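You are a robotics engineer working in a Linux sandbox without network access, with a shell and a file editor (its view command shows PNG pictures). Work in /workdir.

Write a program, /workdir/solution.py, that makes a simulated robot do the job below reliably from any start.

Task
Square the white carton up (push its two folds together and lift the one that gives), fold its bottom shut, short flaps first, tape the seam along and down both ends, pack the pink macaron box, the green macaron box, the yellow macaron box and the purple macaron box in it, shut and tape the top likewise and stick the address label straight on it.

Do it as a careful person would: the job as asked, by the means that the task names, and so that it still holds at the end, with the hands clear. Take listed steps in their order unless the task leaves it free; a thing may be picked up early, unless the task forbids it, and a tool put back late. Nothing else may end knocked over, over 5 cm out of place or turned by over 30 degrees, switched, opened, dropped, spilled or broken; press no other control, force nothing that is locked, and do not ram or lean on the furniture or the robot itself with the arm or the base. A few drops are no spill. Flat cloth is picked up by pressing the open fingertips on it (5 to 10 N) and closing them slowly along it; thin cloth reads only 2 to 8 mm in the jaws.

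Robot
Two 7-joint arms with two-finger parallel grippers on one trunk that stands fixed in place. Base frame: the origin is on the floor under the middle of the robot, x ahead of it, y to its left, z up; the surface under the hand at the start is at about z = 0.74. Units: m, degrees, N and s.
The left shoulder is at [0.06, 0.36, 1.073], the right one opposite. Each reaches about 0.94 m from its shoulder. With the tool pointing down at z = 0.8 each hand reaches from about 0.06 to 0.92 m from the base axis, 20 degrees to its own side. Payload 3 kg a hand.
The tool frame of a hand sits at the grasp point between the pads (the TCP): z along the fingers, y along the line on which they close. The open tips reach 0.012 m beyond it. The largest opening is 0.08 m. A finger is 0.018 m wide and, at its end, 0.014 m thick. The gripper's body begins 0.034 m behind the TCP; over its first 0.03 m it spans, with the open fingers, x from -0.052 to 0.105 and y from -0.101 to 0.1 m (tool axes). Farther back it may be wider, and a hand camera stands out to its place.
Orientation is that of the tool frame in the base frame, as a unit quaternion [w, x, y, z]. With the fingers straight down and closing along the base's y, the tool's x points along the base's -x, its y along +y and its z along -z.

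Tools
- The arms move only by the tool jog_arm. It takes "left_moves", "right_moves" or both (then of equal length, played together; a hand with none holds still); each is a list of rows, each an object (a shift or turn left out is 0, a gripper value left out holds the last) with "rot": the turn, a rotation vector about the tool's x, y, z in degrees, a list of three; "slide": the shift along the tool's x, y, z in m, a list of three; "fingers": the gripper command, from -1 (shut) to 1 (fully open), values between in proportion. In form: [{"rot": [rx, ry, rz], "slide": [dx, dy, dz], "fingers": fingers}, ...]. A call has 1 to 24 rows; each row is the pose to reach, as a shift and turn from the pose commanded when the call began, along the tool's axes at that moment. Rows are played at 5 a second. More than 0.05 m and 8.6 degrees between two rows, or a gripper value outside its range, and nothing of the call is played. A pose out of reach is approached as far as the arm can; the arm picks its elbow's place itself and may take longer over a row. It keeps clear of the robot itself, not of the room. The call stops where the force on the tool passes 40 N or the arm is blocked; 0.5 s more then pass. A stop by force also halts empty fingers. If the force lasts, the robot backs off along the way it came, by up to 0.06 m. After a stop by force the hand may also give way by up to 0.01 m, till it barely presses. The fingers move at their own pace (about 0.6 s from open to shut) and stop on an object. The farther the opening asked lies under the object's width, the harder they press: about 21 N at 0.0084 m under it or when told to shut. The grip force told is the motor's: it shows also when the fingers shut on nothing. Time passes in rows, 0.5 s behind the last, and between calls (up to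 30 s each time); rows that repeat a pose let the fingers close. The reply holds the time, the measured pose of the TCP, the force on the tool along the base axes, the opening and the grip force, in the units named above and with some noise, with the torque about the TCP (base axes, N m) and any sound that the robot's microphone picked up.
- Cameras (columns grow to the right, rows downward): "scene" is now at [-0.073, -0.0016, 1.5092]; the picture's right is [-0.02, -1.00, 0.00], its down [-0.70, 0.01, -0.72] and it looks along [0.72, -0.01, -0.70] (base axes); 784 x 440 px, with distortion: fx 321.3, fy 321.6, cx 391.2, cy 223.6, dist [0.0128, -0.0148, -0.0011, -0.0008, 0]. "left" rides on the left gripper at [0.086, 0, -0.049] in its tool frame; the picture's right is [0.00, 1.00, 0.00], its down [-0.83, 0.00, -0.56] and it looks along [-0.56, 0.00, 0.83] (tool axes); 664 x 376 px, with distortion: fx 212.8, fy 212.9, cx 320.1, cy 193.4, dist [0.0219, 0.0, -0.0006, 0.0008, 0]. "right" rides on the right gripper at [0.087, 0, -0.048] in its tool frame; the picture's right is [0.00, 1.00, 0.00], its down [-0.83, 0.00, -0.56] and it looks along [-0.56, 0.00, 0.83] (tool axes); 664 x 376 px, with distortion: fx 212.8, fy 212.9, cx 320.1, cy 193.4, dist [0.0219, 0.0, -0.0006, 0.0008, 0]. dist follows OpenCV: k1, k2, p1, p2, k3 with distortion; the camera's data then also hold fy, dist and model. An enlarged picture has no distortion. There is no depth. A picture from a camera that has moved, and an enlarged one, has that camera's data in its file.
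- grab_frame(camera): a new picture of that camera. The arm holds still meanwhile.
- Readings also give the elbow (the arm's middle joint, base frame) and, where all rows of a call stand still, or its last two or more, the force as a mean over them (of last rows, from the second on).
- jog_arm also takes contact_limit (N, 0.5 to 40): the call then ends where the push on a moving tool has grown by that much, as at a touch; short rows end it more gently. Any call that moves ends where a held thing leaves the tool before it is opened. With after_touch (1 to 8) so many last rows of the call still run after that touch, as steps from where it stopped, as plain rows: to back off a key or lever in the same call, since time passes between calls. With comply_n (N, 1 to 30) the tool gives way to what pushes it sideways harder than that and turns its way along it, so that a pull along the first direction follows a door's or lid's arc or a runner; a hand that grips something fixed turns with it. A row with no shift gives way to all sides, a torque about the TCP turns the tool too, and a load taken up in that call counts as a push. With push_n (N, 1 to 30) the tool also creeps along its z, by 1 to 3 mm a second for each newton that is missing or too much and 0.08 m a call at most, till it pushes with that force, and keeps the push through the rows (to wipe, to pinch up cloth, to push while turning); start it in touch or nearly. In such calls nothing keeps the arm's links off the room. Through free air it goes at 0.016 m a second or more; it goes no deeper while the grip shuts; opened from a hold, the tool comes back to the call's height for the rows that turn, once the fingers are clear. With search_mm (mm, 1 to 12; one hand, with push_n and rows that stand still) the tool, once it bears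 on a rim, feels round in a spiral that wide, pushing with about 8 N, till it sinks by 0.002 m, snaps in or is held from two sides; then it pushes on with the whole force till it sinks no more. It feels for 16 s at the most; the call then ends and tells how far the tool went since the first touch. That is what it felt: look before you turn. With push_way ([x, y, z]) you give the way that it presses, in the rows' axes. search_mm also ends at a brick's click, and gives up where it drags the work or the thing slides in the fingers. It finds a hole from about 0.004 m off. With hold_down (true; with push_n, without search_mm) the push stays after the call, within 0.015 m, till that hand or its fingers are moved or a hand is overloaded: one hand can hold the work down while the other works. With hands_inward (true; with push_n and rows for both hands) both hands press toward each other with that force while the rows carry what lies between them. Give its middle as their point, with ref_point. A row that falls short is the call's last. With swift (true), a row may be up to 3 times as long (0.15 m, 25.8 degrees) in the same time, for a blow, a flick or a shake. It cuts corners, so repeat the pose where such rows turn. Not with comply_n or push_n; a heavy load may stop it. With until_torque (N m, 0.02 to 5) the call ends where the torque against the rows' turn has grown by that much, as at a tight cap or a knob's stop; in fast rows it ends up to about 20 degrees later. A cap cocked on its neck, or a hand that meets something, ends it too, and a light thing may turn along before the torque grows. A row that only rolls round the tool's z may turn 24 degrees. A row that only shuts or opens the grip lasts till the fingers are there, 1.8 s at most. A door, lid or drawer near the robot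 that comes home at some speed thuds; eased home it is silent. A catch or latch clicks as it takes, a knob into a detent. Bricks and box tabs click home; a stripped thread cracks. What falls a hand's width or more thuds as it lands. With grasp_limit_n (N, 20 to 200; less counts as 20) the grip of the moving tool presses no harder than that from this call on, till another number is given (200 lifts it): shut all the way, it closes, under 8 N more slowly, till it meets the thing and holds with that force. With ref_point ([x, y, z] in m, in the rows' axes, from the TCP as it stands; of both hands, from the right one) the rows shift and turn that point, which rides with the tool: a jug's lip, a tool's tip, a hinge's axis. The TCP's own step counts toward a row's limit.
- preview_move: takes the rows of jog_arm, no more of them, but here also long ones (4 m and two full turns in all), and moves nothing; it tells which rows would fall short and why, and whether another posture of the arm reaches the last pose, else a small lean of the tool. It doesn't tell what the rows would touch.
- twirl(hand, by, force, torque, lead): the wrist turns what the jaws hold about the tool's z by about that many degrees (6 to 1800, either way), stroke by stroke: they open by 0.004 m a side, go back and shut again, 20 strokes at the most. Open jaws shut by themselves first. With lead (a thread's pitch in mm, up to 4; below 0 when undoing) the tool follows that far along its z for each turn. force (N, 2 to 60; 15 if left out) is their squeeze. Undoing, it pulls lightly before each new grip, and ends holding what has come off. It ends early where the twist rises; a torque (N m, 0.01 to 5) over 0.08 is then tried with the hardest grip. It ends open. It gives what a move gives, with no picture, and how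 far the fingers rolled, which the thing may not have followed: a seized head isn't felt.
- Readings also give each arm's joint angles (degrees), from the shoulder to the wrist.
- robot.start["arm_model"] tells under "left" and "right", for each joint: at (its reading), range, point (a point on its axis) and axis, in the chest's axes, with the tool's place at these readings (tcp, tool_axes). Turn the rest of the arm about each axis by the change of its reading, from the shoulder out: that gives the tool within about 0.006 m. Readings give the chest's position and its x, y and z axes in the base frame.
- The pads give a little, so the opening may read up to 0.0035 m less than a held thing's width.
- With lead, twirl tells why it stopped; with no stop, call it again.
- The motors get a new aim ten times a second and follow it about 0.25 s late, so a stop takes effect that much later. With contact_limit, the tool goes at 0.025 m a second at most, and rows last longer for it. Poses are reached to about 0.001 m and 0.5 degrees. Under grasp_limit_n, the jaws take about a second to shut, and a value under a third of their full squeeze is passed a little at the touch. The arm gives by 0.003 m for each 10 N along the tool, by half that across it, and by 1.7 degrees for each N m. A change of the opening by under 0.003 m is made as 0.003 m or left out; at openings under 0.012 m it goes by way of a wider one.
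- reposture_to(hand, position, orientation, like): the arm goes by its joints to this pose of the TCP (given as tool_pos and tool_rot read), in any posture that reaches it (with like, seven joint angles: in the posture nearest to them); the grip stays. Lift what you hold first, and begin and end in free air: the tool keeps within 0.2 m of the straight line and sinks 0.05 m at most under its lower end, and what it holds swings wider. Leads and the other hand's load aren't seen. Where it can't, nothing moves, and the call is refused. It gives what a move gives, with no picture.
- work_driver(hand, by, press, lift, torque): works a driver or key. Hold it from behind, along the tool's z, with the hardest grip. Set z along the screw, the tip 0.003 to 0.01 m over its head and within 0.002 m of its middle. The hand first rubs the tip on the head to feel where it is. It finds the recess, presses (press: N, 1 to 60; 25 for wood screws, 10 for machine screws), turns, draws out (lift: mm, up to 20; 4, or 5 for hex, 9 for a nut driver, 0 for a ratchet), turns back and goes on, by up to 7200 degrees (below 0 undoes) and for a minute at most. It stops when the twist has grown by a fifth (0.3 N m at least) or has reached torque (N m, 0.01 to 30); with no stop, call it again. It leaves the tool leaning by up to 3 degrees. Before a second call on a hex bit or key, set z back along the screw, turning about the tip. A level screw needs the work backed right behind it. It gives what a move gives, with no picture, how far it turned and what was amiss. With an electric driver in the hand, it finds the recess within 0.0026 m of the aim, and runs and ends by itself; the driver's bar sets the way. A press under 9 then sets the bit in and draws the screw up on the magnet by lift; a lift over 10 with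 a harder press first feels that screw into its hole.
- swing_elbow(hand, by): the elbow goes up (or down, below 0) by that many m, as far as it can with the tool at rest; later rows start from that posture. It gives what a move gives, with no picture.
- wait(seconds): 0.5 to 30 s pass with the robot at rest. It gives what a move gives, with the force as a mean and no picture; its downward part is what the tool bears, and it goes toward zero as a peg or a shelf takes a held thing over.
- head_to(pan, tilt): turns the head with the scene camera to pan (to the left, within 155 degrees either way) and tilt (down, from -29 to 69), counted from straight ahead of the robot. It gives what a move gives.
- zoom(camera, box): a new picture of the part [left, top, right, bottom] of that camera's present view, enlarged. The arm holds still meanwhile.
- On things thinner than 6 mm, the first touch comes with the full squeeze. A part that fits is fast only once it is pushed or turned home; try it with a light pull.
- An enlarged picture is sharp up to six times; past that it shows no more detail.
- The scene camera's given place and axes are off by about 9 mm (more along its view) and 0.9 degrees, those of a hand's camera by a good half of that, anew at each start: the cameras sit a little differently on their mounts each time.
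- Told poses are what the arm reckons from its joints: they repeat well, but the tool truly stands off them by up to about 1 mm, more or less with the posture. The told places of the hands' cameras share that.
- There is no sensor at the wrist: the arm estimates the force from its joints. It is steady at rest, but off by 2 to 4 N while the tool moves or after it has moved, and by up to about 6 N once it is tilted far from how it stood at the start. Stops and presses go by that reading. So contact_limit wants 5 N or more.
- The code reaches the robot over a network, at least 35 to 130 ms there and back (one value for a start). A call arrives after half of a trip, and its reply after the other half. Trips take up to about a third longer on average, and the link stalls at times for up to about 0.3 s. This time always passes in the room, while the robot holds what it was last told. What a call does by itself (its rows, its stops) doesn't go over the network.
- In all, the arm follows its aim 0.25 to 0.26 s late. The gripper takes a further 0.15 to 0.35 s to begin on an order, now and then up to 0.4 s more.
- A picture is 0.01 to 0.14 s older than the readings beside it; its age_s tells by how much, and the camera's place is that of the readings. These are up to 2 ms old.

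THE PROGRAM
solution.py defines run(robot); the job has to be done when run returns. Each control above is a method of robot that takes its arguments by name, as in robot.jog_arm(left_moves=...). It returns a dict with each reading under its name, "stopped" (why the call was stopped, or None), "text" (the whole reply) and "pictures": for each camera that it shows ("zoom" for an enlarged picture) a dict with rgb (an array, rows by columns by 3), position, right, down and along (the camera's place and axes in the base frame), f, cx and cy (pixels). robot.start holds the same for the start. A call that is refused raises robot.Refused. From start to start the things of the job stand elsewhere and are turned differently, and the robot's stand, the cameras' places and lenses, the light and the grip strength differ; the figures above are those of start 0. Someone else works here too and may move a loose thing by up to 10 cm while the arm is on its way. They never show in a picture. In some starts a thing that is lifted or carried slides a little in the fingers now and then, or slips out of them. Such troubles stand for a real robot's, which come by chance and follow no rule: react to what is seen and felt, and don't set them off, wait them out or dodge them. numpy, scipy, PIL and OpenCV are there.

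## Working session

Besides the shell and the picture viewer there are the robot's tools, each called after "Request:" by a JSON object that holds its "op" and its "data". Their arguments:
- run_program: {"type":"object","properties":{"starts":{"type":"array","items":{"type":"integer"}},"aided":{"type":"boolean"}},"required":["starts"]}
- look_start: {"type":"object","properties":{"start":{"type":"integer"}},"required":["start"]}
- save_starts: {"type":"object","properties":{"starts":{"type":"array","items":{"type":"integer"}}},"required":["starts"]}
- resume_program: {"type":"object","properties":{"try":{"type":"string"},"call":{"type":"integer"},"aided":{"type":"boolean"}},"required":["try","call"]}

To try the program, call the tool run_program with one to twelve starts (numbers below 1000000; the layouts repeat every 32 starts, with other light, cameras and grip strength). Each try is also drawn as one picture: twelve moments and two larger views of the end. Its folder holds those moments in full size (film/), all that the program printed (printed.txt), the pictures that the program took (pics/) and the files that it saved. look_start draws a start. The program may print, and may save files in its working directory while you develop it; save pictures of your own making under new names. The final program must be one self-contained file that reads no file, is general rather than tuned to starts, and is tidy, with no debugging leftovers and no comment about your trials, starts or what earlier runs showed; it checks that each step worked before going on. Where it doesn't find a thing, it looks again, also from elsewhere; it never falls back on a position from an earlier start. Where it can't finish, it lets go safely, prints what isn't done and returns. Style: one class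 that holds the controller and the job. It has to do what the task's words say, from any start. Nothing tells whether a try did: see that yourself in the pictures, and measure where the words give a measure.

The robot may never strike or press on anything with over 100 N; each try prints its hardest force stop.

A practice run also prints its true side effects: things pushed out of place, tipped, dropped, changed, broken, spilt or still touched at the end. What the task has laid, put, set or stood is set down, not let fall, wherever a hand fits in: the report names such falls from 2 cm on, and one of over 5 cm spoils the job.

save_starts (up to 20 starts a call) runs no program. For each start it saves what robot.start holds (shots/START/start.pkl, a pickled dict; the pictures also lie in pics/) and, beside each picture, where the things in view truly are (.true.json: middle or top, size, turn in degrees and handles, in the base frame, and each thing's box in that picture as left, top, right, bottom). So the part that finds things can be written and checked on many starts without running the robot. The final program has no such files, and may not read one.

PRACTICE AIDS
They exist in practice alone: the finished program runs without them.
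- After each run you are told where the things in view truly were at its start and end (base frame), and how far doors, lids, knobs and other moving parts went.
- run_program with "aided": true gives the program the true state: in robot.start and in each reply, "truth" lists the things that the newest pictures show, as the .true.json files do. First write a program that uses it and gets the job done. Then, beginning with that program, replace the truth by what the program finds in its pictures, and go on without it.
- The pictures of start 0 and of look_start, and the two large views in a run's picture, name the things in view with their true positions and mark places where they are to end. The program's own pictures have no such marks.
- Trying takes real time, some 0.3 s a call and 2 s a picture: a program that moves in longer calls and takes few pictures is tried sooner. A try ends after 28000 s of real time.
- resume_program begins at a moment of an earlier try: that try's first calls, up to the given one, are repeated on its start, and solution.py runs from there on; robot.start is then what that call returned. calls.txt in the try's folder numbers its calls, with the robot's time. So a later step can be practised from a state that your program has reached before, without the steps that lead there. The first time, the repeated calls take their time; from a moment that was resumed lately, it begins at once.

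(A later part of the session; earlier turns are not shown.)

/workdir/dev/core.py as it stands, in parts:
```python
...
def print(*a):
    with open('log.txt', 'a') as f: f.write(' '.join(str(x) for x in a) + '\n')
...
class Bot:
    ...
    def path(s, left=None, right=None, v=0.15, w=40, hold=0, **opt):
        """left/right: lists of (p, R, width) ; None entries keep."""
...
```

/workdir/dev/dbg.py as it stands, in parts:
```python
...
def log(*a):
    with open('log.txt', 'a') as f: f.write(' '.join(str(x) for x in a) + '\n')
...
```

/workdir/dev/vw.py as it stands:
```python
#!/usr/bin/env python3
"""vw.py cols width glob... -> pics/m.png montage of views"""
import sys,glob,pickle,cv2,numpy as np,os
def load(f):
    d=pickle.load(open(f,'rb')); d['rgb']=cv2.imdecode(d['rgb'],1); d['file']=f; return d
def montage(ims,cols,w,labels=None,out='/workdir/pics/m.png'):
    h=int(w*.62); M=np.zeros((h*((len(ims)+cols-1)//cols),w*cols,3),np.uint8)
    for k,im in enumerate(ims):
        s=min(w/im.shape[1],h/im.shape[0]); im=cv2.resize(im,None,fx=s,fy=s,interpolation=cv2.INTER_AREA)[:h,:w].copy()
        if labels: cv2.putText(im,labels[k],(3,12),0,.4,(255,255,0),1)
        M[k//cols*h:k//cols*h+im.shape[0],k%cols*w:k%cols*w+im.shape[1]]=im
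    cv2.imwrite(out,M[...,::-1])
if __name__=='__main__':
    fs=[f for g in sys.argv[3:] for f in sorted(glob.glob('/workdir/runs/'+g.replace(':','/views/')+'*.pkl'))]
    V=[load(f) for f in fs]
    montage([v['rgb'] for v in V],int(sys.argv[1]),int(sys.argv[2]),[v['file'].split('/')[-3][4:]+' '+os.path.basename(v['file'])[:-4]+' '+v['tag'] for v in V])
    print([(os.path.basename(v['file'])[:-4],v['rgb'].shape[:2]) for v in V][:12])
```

```bash
cd /workdir/runs; awk '/=== stage 2/,/Traceback|File/' 029_start0/log.txt | sed 's/ | .*in\[/ in[/; s/ lbf.*//; s/<tape_seam:[0-9]*//; s/ o22//' | cut -c1-170 | head -44
```

```text
=== stage 2 after call 92 t=178 wall=361
#93 t184 hold_seam:960 L[523 47 1000] F[2 1 1] o50 in[593  17 926] y157
#94 t186 hold_seam:962 L[524 46 948] F[-1 3 10] o49 in[593  17 926] y157
  carton True 0.64 [-2 90 90 92 83] moved [0 1] 0 err [1 1] 0.3
#96 t191 take_gun:922<bring_gun:937 l F[-1 3 10] R[636 -252 883] F[2 0 0] o60 in[593  16 926] y157
  sight gun ['right'] True 0.90 moved [-2  0] err [-2 -1] 0
#98 t192 take_gun:925<bring_gun:937 l F[0 1 10] R[634 -253 818] F[2 -1 0] o60 in[593  16 926] y157
#99 t193 take_gun:926<bring_gun:937 l F[0 1 9] R[634 -253 772] F[1 0 1] o60 in[593  16 926] y157
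#100 t195 take_hold:606<take_gun:926 l F[0 2 9] R[633 -253 772] F[0 0 2] in[593  16 926] y157
  held [-4.7 -0.  -1.   0.   0.9 -0.4] 0.82
#102 t196 bring_gun:940 l F[-2 3 12] R[633 -253 807] F[2 1 -5] T[-0.1 0.6 -0.1] g21 gun[-4 1 -2] t0 in[593  16 926] y157
#103 t200 bring_gun:941 l F[0 2 9] R[634 -252 997] F[1 0 -5] T[0.1 0.5 -0.3] g21 gun[-4 1 -1] t1 in[593  16 926] y157
#104 t205 bring_gun:942 l F[0 1 9] R[694 -198 1161] F[-1 4 -4] T[0.7 0.1 -0.3] g20 gun[-5 1 -2] t87 in[593  16 926] y157
#105 t209 bring_gun:942 l F[-1 1 10] R[782 -66 1153] F[-1 4 -5] T[0.8 -0.2 -0.3] g21 gun[-4 1 -1] t91 in[593  16 926] y157
  held [1.5 0.7 2.1 0.3 1.5 0.1] 0.81
#107 t212 tape_seam:1014<<module>:74 l F[-2 2 9] R[862 -101 970] F[-1 2 -4] T[0.7 -0.4 -0.3] g22 gun[-6 1 -5] t90 in[593  16 926] y157
  held [ 1.5  0.3 -0.6 -0.  -3.2  0.6] 0.83
#109 t214 roll_tape:974<tape_end:981 l F[-3 3 9] R[857 -100 970] F[4 2 -4] T[0.5 -0.5 -0.4] g20 gun[-8 1 -2] t91 in[593  17 926] y157
#110 t214 roll_tape:974<tape_end:981 l F[-4 3 10] R[856 -99 971] F[5 1 -4] T[0.4 -0.6 -0.5] g21 gun[-7 2 -2] t91 in[593  17 926] y157
#111 t215 roll_tape:974<tape_end:981 l F[-4 3 10] R[855 -99 971] F[5 0 -5] T[0.5 -0.8 -0.5] g22 gun[-8 2 -2] t91 in[593  17 926] y157
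#112 t216 roll_tape:974<tape_end:981 l F[-3 3 9] R[853 -98 971] F[5 1 -4] o23 T[0.5 -0.7 -0.6] g21 gun[-7 3 -2] t91 in[593  17 926] y157
#113 t217 roll_tape:974<tape_end:981 l F[-4 3 10] R[852 -98 970] F[4 1 -4] o23 T[0.4 -0.7 -0.6] g21 gun[-7 4 -2] t91 in[593  17 926] y157
#114 t218 roll_tape:974<tape_end:981 l F[-4 3 10] R[851 -97 970] F[4 1 -4] o23 T[0.4 -0.7 -0.5] g21 gun[-7 4 -2] t91 in[593  17 926] y157
#115 t218 roll_tape:974<tape_end:981 l F[-4 3 10] R[849 -97 971] F[5 1 -4] o24 T[0.6 -0.8 -0.5] g22 gun[-7 5 -2] t91 in[593  17 926] y157
#116 t219 roll_tape:974<tape_end:981 l F[-4 3 10] R[847 -96 971] F[5 0 -4] o24 T[0.5 -1. -0.5] g21 gun[-7 6 -2] t91 in[593  17 926] y157
#117 t220 roll_tape:974<tape_end:981 l F[-4 3 10] R[847 -95 971] F[5 1 -4] o24 T[0.5 -0.9 -0.4] g21 gun[-7 6 -2] t91 in[593  17 926] y157
#118 t221 roll_tape:974<tape_end:981 l F[-4 3 10] R[845 -95 971] F[5 1 -4] o24 T[0.6 -0.9 -0.5] g21 gun[-7 7 -1] t91 in[593  17 926] y157
#119 t222 roll_tape:974<tape_end:981 l F[-4 3 10] R[844 -94 971] F[5 1 -5] o25 T[0.7 -0.8 -0.5] g21 gun[-6 8 -2] t91 in[593  17 926] y157
#120 t222 roll_tape:974<tape_end:981 l F[-4 3 10] R[842 -94 971] F[5 2 -5] o25 T[0.5 -0.9 -0.5] g21 gun[-6 8 -1] t91 in[593  17 926] y157
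#121 t223 roll_tape:974<tape_end:981 l F[-4 3 10] R[840 -93 971] F[6 1 -4] o26 T[0.4 -0.9 -0.4] g22 gun[-6 9 -2] t91 in[593  17 926] y157
#122 t224 roll_tape:974<tape_end:981 l F[-4 3 10] R[840 -93 971] F[5 1 -4] o26 T[0.6 -0.9 -0.5] g22 gun[-6 10 -2] t91 in[593  17 926] y157
Traceback (most recent call last):
```

```bash
cd /workdir/runs; cat > ../dev/tl.sh <<'E'
#!/bin/bash
# tl.sh run stage from to : compact taping log
awk "/=== stage $2/{f=1} /=== stage $(($2+1))|Traceback/{f=0} f" /workdir/runs/$1/log.txt | sed -E 's/ \| .*in\[/ in[/; s/\] y[0-9-]+.*/]/; s/ \| .*//; s/roll_tape:[0-9]+<//; s/<tape_seam:[0-9]*//; s/<<module>:[0-9]+//; s/ o22//; s/ t[0-9]+ / /; s/:[0-9]+//g; s/heard://; s/ g[0-9]+ / /; s/ l F/ l/' | cut -c1-150 | sed -n "$3,$4p"
E
chmod +x ../dev/tl.sh; ../dev/tl.sh 028_start0 2 14 19; echo; ../dev/tl.sh 029_start13 2 8 70
```

```text
#103 tape_seam l[-2 2 8] R[863 -102 973] F[0 4 -4] T[0.4 -0.2 -0.4] gun[-2 1 0] t91 in[593  17 926]
#104 tape_end l[-1 2 8] R[857 -100 973] F[-1 3 -4] T[0.7 -0.3 -0.4] gun[-1 1 0] t90 in[593  17 926]
#105 tape_end l[-1 2 7] R[856 -100 973] F[2 2 -4] T[0.7 -0.3 -0.6] gun[-1 1 0] t91 in[593  17 926]
#106 tape_end l[-2 3 8] R[856 -99 973] F[3 2 -5] T[0.7 -0.5 -0.4] gun[-2 1 -1] t90  rip in[593  17 926]
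#107 tape_end l[-3 3 8] R[853 -99 973] F[4 1 -4] T[0.5 -0.8 -0.5] gun[-1 2 1] t90 in[592  17 926]
#108 tape_end l[-3 3 8] R[852 -99 1018] F[3 2 -5] T[0.6 -0.6 -0.4] gun[-2 2 1] t90  rip in[592  17 926]

#115 take_gun<bring_gun l[-1 0 10] R[673 -269 773] F[0 0 0] o60 in[589  20 926]
#116 take_hold<take_gun l[0 0 9] R[673 -269 773] F[0 -1 0] in[589  20 926]
  held [-2.6  1.   0.8  0.2  1.5  0.1] 0.82
#118 bring_gun l[0 1 9] R[673 -269 808] F[-2 1 -5] T[-0.2 0.1 0.1] gun[-3 2 0] t1 in[589  20 926]
#119 bring_gun l[0 0 9] R[674 -269 998] F[0 0 -6] T[-0. 0.3 0.1] gun[-2 1 0] t1 in[589  20 926]
#120 bring_gun l[-1 0 10] R[694 -197 1158] F[5 -1 -6] T[0.3 -0.1 0.5] gun[-3 1 0] t86 in[589  20 926]
#121 bring_gun l[-1 0 9] R[778 -60 1155] F[3 -1 -5] T[0.2 -0.2 0.5] gun[-3 0 1] t91 in[589  20 926]
  held [ 0.4 -0.8  0.9 -0.3  0.7 -0.4] 0.82
#123 tape_seam l[0 0 9] R[862 -93 973] F[6 0 -5] T[-0. -0.3 0.7] gun[-3 1 0] t91 in[589  20 926]
  held [ 2.2 -0.6  1.3 -0.4 -2.3  0.2] 0.90
#125 tape_end l[-1 1 9] R[855 -92 972] F[10 -2 -6] T[-0.1 -0.6 0.7] gun[-5 1 1] t92 in[589  20 926]
#126 tape_end l[-2 1 9] R[854 -93 972] F[12 -3 -3] T[-0.4 -0.5 0.7] gun[-6 0 1] t92  rip in[589  20 926]
#127 tape_end l[-3 2 9] R[852 -92 972] F[13 -2 -3] T[-0.4 -0.7 0.6] gun[-6 1 0] t92 in[589  20 926]
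#128 tape_end l[-3 2 10] R[851 -91 1017] F[11 -1 -6] o23 T[-0. -0.7 0.5] gun[-5 2 1] t92  rip in[588  20 926]
#129 round_corner l[0 1 9] R[748 -48 1121] F[9 -3 -3] T[-0. -0.8 0.6] gun[-5 0 1] t93  rip in[589  20 926]
#130 round_corner l[-1 1 9] R[741 -45 1124] F[7 -2 -2] T[0. -0.5 0.6] gun[-5 0 1] t93 in[589  20 926]
  held [-2.2 -0.5 -0.6 -0.3  2.6 -0.8] 0.84
#132 bear_on_top l[-1 1 9] R[732 -41 1126] F[11 -1 6] T[0. -0.7 0.6] gun[-3 1 0] t92 in[589  20 926]
#133 bear_on_top l[0 0 9] R[732 -41 1126] F[11 -1 6] T[0. -0.7 0.6] gun[-3 1 0] t92 in[589  20 926]
#134 bear_on_top l[0 0 9] R[732 -41 1126] F[11 -1 8] T[0. -0.7 0.6] gun[-3 1 0] t92 in[589  20 926]
#135 tape_seam l[-1 0 8] R[630 1 1128] F[7 -2 3] T[0.2 -0.1 0.8] gun[0 0 0] t90  rip in[589  20 926]
#136 hold_beside_seam L[610 79 963] F[0 -1 -2] o70 T[0.2 0.2 0.7] gun[0 0 -1] t90 in[589  20 926]
#137 hold_beside_seam L[610 79 949] F[-4 0 12] o70 T[0.2 0.1 0.7] gun[0 0 -1] t90 in[589  20 926]
#138 tape_seam l[-2 -1 11] R[456 72 1127] F[3 -1 1] T[0.2 0.1 0.7] gun[0 0 0] t90  rip, rip, rip, rip in[589  20 926]
  held [ 3.6 -0.7  0.9  0.  -0.4 -0.2] 0.84
#140 round_corner l[-2 -1 11] R[342 119 1059] F[4 0 -3] T[0.1 0.2 0.6] gun[-2 0 -2] t90 in[589  20 926]
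#141 round_corner l[0 -2 11] R[311 131 1007] F[5 -1 -4] T[0.3 0.2 0.7] gun[-3 0 -2] t90  rip in[589  20 926]
#142 tape_seam l[-2 0 12] R[311 132 1001] F[3 1 -5] T[0.4 0.4 0.6] gun[-3 1 -2] t90 in[589  20 926]
#143 tape_end l[-1 -1 12] R[312 132 1001] F[0 0 -5] T[0.4 0.5 0.5] gun[-2 1 -2] t90 in[590  20 926]
#144 tape_end l[0 -1 12] R[312 131 1001] F[-1 1 -4] T[0.4 0.5 0.5] gun[-3 1 -2] t90 in[590  19 926]
#145 tape_end l[2 -3 10] R[313 130 1001] F[-3 2 -4] T[0.5 0.6 0.4] gun[-3 1 -2] t90 in[591  19 926]
#146 tape_end l[2 -2 11] R[315 130 1001] F[-3 1 -3] T[0.4 0.6 0.4] gun[-2 0 -1] t90 in[591  19 926]
#147 tape_end l[1 -2 12] R[316 130 1001] F[-2 1 -4] T[0.4 0.6 0.5] gun[-2 0 -2] t90 in[591  19 926]
#148 tape_end l[2 -3 11] R[318 129 1001] F[-2 3 -3] o23 T[0.4 0.6 0.5] gun[-3 -1 -2] t90 in[591  19 926]
#149 tape_end l[2 -3 11] R[319 128 1002] F[-2 4 -3] o23 T[0.4 0.6 0.5] gun[-3 -2 -1] t89  rip in[591  19 926]
#150 tape_end l[3 -3 11] R[322 127 1002] F[-2 1 -5] o24 T[0.5 0.6 0.4] gun[-4 -4 -1] t89 in[591  19 926]
#151 tape_end l[2 -3 11] R[322 127 960] F[-3 2 -4] o24 T[0.2 0.6 0.3] gun[-4 -3 -2] t89  rip in[591  19 926]
#152 cut_tape l[2 -2 11] R[358 112 1012] F[4 1 -6] o24 T[0.5 0.2 0.5] gun[-3 -4 -1] t89 in[591  19 926]
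#153 cut_tape l[2 -2 10] R[375 105 1029] F[3 -2 -5] o24 T[0.2 0.4 0.4] gun[-3 -3 -2] t90 in[591  19 926]
#154 cut_tape l[2 -2 11] R[384 101 1036] F[3 -2 -5] o24 T[0.2 0.2 0.3] gun[-4 -3 -1] t90 in[591  19 926]
#155 cut_tape l[1 -2 11] R[391 98 1040] F[4 -2 -5] o24 T[0.2 0.3 0.5] gun[-3 -3 -1] t90 in[591  19 926]
#156 cut_tape l[2 -2 11] R[398 96 1046] F[2 0 -3] o23 T[0.2 0.4 0.5] gun[-4 -3 -1] t90 in[591  19 926]
#157 cut_tape l[2 -2 11] R[405 94 1049] F[-1 4 -3] o23 T[0.6 0.6 0.5] gun[-3 -4 -2] t90 in[591  19 926]
#158 cut_tape l[4 -3 10] R[412 92 1054] F[-4 3 -1] o23 T[0.4 0.7 0.3] gun[-3 -3 -2] t89 in[592  19 926]
#159 cut_tape l[3 -3 10] R[420 88 1058] F[-5 3 2] o24 T[0.6 0.7 0.3] gun[-3 -4 -2] t89 in[592  19 926]
#160 cut_tape l[3 -2 11] R[428 86 1062] F[-6 4 8] o24 T[0.4 0.7 0.4] gun[-3 -5 -2] t89 in[592  19 926]
```

```bash
cd /workdir/runs; ../dev/tl.sh 029_start2 2 15 70 | grep -v "hold_bes\|bear_on\|held"| cut -c1-110; echo; ../dev/tl.sh 029_start5 6 15 70 | grep -v "hold_bes\|bear_on\|held" | cut -c1-110; ls 029_start13/film | tr '\n' ' '
```

```text
#107 tape_seam l[0 -2 13] R[792 -98 974] F[-3 0 -5] T[0.4 -0.4 -0.1] gun[-3 2 -1] t90 in[520  17 926]
#109 tape_end l[0 -1 13] R[786 -96 973] F[0 0 -5] T[0.4 -0.5 0. ] gun[-5 1 2] t92 in[520  17 926]
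#110 tape_end l[0 -1 12] R[785 -96 974] F[2 -1 -6] T[0.4 -0.7 -0. ] gun[-5 1 1] t92  rip in[520  17 926]
#111 tape_end l[-1 -1 13] R[783 -96 974] F[5 -3 -5] T[0.2 -1. -0.1] gun[-5 0 1] t92 in[520  17 926]
#112 tape_end l[-2 0 14] R[782 -96 1018] F[3 -4 -6] T[0.2 -1. -0.1] gun[-5 2 1] t92  rip in[519  17 926]
#113 round_corner l[0 -1 13] R[677 -50 1122] F[0 -2 -2] T[0.5 -0.5 -0.2] gun[-5 1 1] t93  rip in[520  17 926]
#114 round_corner l[0 -1 13] R[671 -48 1125] F[0 -2 -4] T[0.6 -0.3 -0. ] gun[-5 1 1] t93 in[520  17 926]
#117 tape_seam l[2 -2 12] R[561 0 1131] F[-2 -1 8] T[0.5 -0. 0. ] gun[-3 1 1] t90  rip, rip in[520  17 926]
#120 tape_seam l[-3 -3 14] R[388 71 1130] F[-2 -1 4] T[0.7 -0.4 -0. ] gun[-4 1 0] t90  rip, rip, rip, rip in[5
#122 round_corner l[-2 -3 14] R[270 120 1060] F[-3 -1 -6] T[0.8 0.2 -0.1] gun[-4 1 0] t90 in[520  17 926]
#123 round_corner l[-3 -3 14] R[239 133 1008] F[-3 0 -6] T[0.7 -0. -0.2] gun[-4 1 1] t90  rip in[520  17 926]
#124 tape_seam l[-2 -4 15] R[239 133 1002] F[-6 2 -6] T[0.9 0.3 -0.2] gun[-4 1 0] t90 in[520  17 926]
#125 tape_end l[-2 -3 14] R[239 133 1001] F[-6 3 -5] T[0.8 0.4 -0.3] gun[-4 0 1] t90 in[520  17 926]
#126 tape_end l[-1 -4 14] R[239 132 1002] F[-7 3 -6] T[0.9 0.5 -0.2] gun[-4 1 0] t90 in[521  17 926]
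#127 tape_end l[1 -5 14] R[241 132 1002] F[-9 4 -5] T[0.9 0.6 -0.3] gun[-3 1 0] t90 in[521  17 926]
#128 tape_end l[2 -6 14] R[242 132 1002] F[-10 4 -5] T[0.8 0.6 -0.4] gun[-3 1 0] t90 in[522  17 926]
#129 tape_end l[3 -6 13] R[242 131 1002] F[-11 4 -5] T[0.9 0.6 -0.4] gun[-4 0 0] t90 in[523  16 926]
#130 tape_end l[5 -6 13] R[244 131 1002] F[-12 4 -4] T[0.8 0.6 -0.4] gun[-4 1 0] t90 in[524  16 926]
#131 tape_end l[5 -7 13] R[245 130 1002] F[-12 4 -5] T[0.9 0.7 -0.2] gun[-4 0 0] t90 in[524  16 926]
#132 tape_end l[6 -7 12] R[246 130 1002] F[-12 4 -5] T[0.9 0.7 -0.2] gun[-4 0 0] t90 in[524  16 926]
#133 tape_end l[6 -7 12] R[248 129 1002] F[-11 3 -7] T[1.1 0.8 -0.3] gun[-4 -1 0] t90 in[525  16 926]
#134 tape_end l[7 -7 12] R[249 129 1002] F[-11 2 -6] o23 T[1. 0.7 -0.3] gun[-4 -1 0] t90 in[526  17 926]
#135 tape_end l[7 -7 12] R[251 128 1002] F[-11 4 -6] o23 T[1. 0.8 -0.3] gun[-4 -2 0] t90  rip in[526  17 926]
#136 tape_end l[7 -7 12] R[253 126 1002] F[-11 4 -4] o23 T[0.9 0.8 -0.1] gun[-4 -3 0] t89 in[527  17 926]
#137 tape_end l[6 -6 13] R[254 126 960] F[-10 2 -5] o23 T[1. 0.8 -0. ] gun[-4 -3 0] t89  rip in[527  17 926]
#138 cut_tape l[4 -5 13] R[290 111 1014] F[-2 -2 -8] o23 T[0.6 0.1 -0.3] gun[-4 -3 0] t90 in[527  17 926]
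#139 cut_tape l[3 -5 14] R[308 103 1032] F[-3 0 -7] o23 T[0.6 0.1 -0.4] gun[-5 -3 0] t90 in[527  17 926]
#140 cut_tape l[3 -5 14] R[318 99 1038] F[-2 0 -5] o23 T[0.5 0. -0.3] gun[-4 -2 0] t90 in[527  17 926]
#141 cut_tape l[3 -6 14] R[326 96 1044] F[-4 0 -6] o23 T[0.6 0.3 -0.3] gun[-5 -3 0] t90  snap in[527  17 926]
#142 tape_seam l[2 -4 14] R[333 93 1155] F[-3 -1 -7] T[0.8 -0.2 -0.2] gun[-4 -1 0] t90 in[526  17 926]
#143 tape_seam l[2 -6 13] R[462 -70 1194] F[-3 0 -6] T[0.5 -0.1 -0.1] gun[-4 0 0] t90 in[526  17 926]
#144 put_down l[1 -5 14] R[604 -249 1044] F[-2 1 -4] T[0. 0.2 0. ] gun[-4 1 0] t13 in[526  17 926]
#145 put_down l[1 -5 14] R[623 -274 863] F[1 0 -4] T[-0.2 0.3 0.1] gun[-4 1 1] t1 in[526  17 926]
#147 put_down l[1 -5 14] R[623 -274 788] F[0 0 -4] T[-0.1 0.3 0.1] gun[-3 0 0] t0 in[526  17 926]
#148 put_down l[1 -5 14] R[624 -273 773] F[1 0 1] T[0. 0.3 0.1] gun[-4 0 0] t0 in[526  17 926]
#149 release<put_down l[1 -5 14] R[624 -274 774] F[0 1 0] o50 T[-0.1 -0.1 0. ] gun[-4 0 1] t0 in[526  17 926]
#150 release<put_down l[1 -5 14] R[635 -274 819] F[0 1 -1] o50 in[526  17 926]
#151 tape_seam L[564 129 1003] F[-1 -5 0] o70 in[526  20 926]
#152 park L[540 280 1129] F[-1 -3 -1] o80 R[539 -280 1131] F[0 1 -2] o80 in[526  20 926]
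  carton True 0.60 [-1 90 90 89 88] moved [6 1] 2 err [0 0] -0.1
  share tape 0.956
  share tape 0.929

#305 tape_seam l[-3 2 13] R[864 -100 893] F[-3 -5 -6] T[-0. -0.1 -0.3] gun[-3 0 -3] t90 in[587  19 748]
#307 tape_end l[-3 2 14] R[859 -100 893] F[0 -5 -7] T[0. -0.5 -0.2] gun[-4 1 -1] t92 in[587  19 748]
#308 tape_end l[-2 2 13] R[858 -99 894] F[1 -5 -7] T[-0. -0.6 -0.3] gun[-3 1 -1] t92  rip in[587  19 748]
#309 tape_end l[-4 5 15] R[856 -99 894] F[2 -6 -5] T[-0.2 -0.8 -0.5] gun[-3 1 -1] t92 in[587  19 748]
#310 tape_end l[-4 4 14] R[855 -99 938] F[1 -6 -8] T[-0.2 -0.8 -0.6] gun[-3 2 -1] t92  rip in[587  19 748]
#311 round_corner l[-2 4 13] R[751 -54 1043] F[-2 -5 -1] T[-0.2 -0.3 -0.5] gun[-4 1 -1] t93  rip in[587  19 74
#312 round_corner l[-3 4 14] R[744 -51 1045] F[-2 -6 0] T[-0.2 -0.1 -0.6] gun[-4 1 -1] t93 in[587  19 748]
#317 tape_seam l[-2 3 13] R[633 -3 1052] F[-2 -6 8] T[0. -0. -0.4] gun[-2 0 -3] t90  rip, rip in[587  19 748]
#320 tape_seam l[-3 -1 15] R[460 69 1051] F[-4 -6 4] T[-0. -0.3 -0.5] gun[-2 0 -3] t90  rip, rip, rip, rip in[
#322 round_corner l[-3 -1 16] R[342 118 983] F[-4 -4 -5] T[0.1 0.2 -0.5] gun[-2 1 -3] t90 in[587  19 748]
#323 round_corner l[-3 -1 16] R[311 131 930] F[-3 -3 -3] T[0. 0.2 -0.4] gun[-2 1 -2] t90 in[587  19 748]
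#324 tape_seam l[-3 0 16] R[311 131 923] F[-4 -3 -4] T[-0. 0.3 -0.4] gun[-2 0 -3] t90 in[587  19 748]
#325 tape_end l[-2 -1 15] R[312 132 923] F[-4 -2 -4] T[-0. 0.4 -0.5] gun[-2 0 -3] t90 in[587  19 748]
#326 tape_end l[-2 -1 15] R[312 131 923] F[-7 0 -4] T[0.1 0.5 -0.5] gun[-1 1 -3] t90  rip in[587  19 748]
#327 tape_end l[0 -2 15] R[313 130 923] F[-11 0 -3] T[0.1 0.8 -0.6] gun[-1 0 -3] t90 in[587  19 748]
#328 tape_end l[0 -2 15] R[313 130 881] F[-9 0 -3] T[0. 0.6 -0.6] gun[-2 1 -3] t90  rip in[588  19 748]
#329 cut_tape l[0 -2 15] R[349 115 936] F[-6 -2 -6] T[0.3 0.4 -0.8] gun[-2 1 -3] t90  snap, rip, snap, rip, sn
#330 tape_seam l[0 -1 16] R[406 91 1076] F[-4 -5 -6] T[0.1 0.2 -0.5] gun[-1 0 -3] t90  snap in[588  19 748]
#331 tape_seam l[0 -2 15] R[535 -71 1115] F[-6 -2 -7] T[0.1 0.1 -0.7] gun[-2 1 -3] t90 in[588  19 748]
#332 put_down l[1 -3 13] R[681 -252 1035] F[0 0 -6] T[-0.2 0.3 -0.1] gun[-2 1 -3] t15 in[588  19 748]
#333 put_down l[0 -2 15] R[706 -284 862] F[0 0 -4] T[-0.4 0.3 -0. ] gun[-2 2 -3] t0 in[588  19 748]
#335 put_down l[0 -2 16] R[705 -284 787] F[-1 0 -3] T[-0.4 0.1 0. ] gun[-2 1 -3] t0 in[588  19 748]
#336 put_down l[0 -2 15] R[706 -283 772] F[-1 1 -2] T[-0.3 0.4 0. ] gun[-3 1 -3] t0 in[588  19 748]
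#337 release<put_down l[0 -2 15] R[706 -284 770] F[-1 0 -1] o50 T[-0.1 0. -0. ] gun[-2 1 -4] t0 in[588  19 748
#338 release<put_down l[1 -2 15] R[717 -282 819] F[1 1 -1] o50 in[588  19 748]
#339 tape_seam L[637 129 924] F[0 -2 0] o70 in[588  20 748]
#340 park L[540 279 1130] F[0 1 0] o80 R[542 -280 1128] F[-1 2 0] o80 in[588  20 748]
#341 park reposture_to L[540 280 1130] F[-1 2 1] o80 in[588  20 748]
#342 park reposture_to R[540 -280 1130] F[-1 2 1] o80 in[588  20 748]
  carton True 0.69 [ 2 90 92 90 88] moved [ 1 -1] 0 err [ 0 -1] 0.6
  share tape 0.961
  share tape 0.816
00_0s.png 01_17s.png 02_35s.png 03_75s.png 04_95s.png 05_111s.png 06_131s.png 07_160s.png 08_189s.png 09_241s.png 10_286s.png 11_322s.png 
```

```bash
cd /workdir/runs; tail -9 029_start0/log.txt | sed 's/ | .*//' | cut -c1-170; grep -h heard 029_start5/full.txt | sort | uniq -c | sort -rn | head -8 | cut -c1-200; python3 - <<'E'
import sys; sys.path.insert(0,'/workdir/dev')
import vw,cv2
ims=[]
for r in ('029_start0','029_start13'):
    im=cv2.imread(f'/workdir/runs/{r}/film.png')[...,::-1]; print(im.shape); h,w=im.shape[:2]
    ims+=[im[int(h*.6):,:w//2],im[int(h*.6):,w//2:]]
vw.montage(ims,2,800)
E
```

```text
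#123 t227 let_go:1291<<module>:74 l F[-3 3 9] R[838 -90 1120] F[-1 2 -4] o23 T[0.7 -0.1 -0.5] g21 gun[-11 4 -2] t91 heard: rip, snap
#124 t233 put_down:656<let_go:1292 l F[-3 3 10] R[697 -204 1052] F[1 1 -4] o22 T[0.5 0.4 0. ] g21 gun[-12 1 -2] t38
#125 t238 put_down:656<let_go:1292 l F[-2 2 8] R[636 -253 865] F[0 -1 1] o22 T[0. -0.1 -0.1] g21 gun[-10 1 22] t29
  held [ 6.8  1.2  4.   0.  30.7 -0.5] 0.40
#127 t240 put_down:659<let_go:1292 l F[-3 3 9] R[642 -254 795] F[0 -1 -2] o22 T[-0. 0. -0.] g21 gun[-17 1 5] t6
#128 t242 put_down:660<let_go:1292 l F[-2 3 9] R[642 -253 777] F[0 -1 -1] o22 T[-0.2 -0.2 -0.4] g21 gun[-18 1 1] t1
#129 t244 release:649<put_down:661 l F[-2 2 9] R[642 -253 777] F[0 0 0] o50 T[0. -0. -0.3] g0 gun[-18 1 2] t0
#130 t245 release:651<put_down:661 l F[-2 2 9] R[629 -252 826] F[0 -1 -1] o50
#131 t249 park:342<let_go:1293 L[540 280 1130] F[-1 1 1] o80 R[539 -279 1130] F[1 1 0] o80
     10 heard: rip
      2 heard: snap
      2 heard: rip, rip, rip, rip
      2 heard: rip, rip
      1 heard: snap, rip, snap, rip, snap, rip, snap, rip
(1000, 1280, 3)
(1000, 1280, 3)
```

View /workdir/pics/m.png

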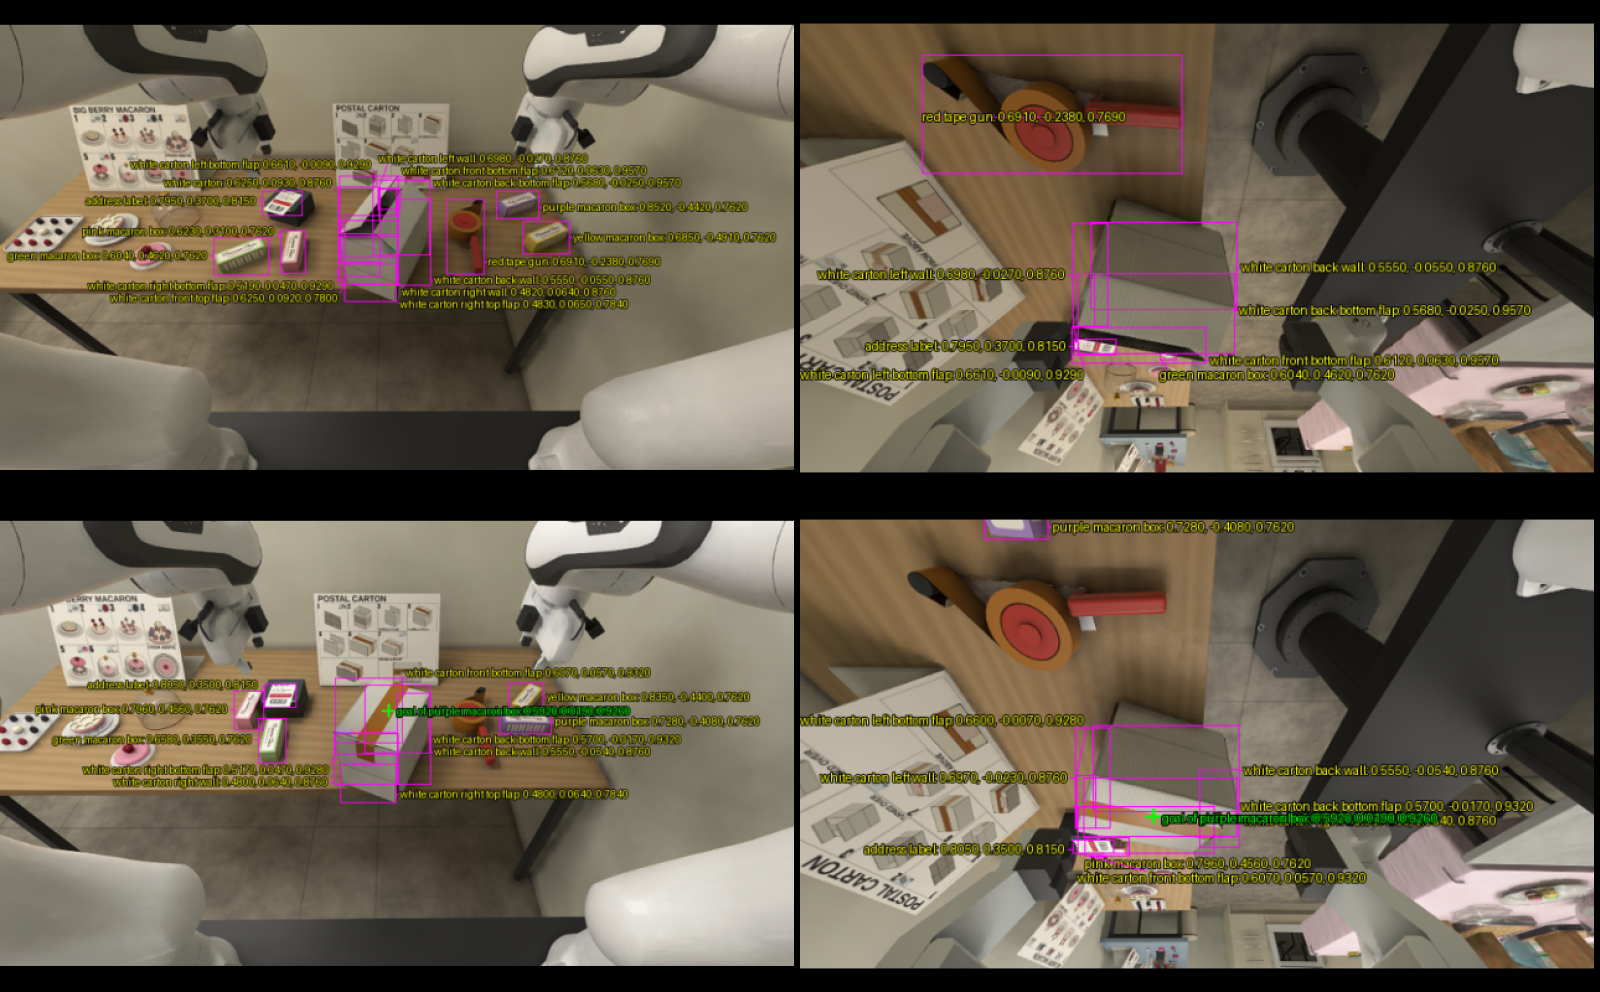

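```bash
cd /workdir; ls; wc -l dev/*.py
```

```text
__pycache__
dev
pics
runs
shots
solution.py
start0
   170 dev/core.py
   126 dev/ctl.py
   136 dev/dbg.py
    54 dev/dry.py
    52 dev/dry2.py
    24 dev/e1.py
    32 dev/e10.py
    38 dev/e11.py
    30 dev/e12.py
    26 dev/e13.py
    28 dev/e14.py
    25 dev/e15.py
    36 dev/e16.py
    19 dev/e17.py
    23 dev/e18.py
    21 dev/e2.py
    13 dev/e3.py
    13 dev/e4.py
    46 dev/e5.py
    78 dev/e6.py
    52 dev/e7.py
     4 dev/e8.py
    31 dev/e9.py
   194 dev/find.py
   123 dev/geo.py
   100 dev/head.py
    33 dev/ik.py
   655 dev/job.py
    14 dev/lay.py
     5 dev/ld.py
    13 dev/mk.py
    17 dev/mont.py
    44 dev/off.py
   118 dev/see.py
    26 dev/see0.py
    14 dev/t1.py
    21 dev/t10.py
    15 dev/t11.py
    13 dev/t12.py
    16 dev/t13.py
    10 dev/t14.py
    15 dev/t15.py
    16 dev/t16.py
    11 dev/t17.py
    22 dev/t18.py
    10 dev/t19.py
    40 dev/t2.py
    20 dev/t3.py
    14 dev/t4.py
    22 dev/t5.py
    24 dev/t6.py
    14 dev/t7.py
    29 dev/t8.py
    18 dev/t9.py
    17 dev/vw.py
     4 dev/x1.py
  2784 total
```

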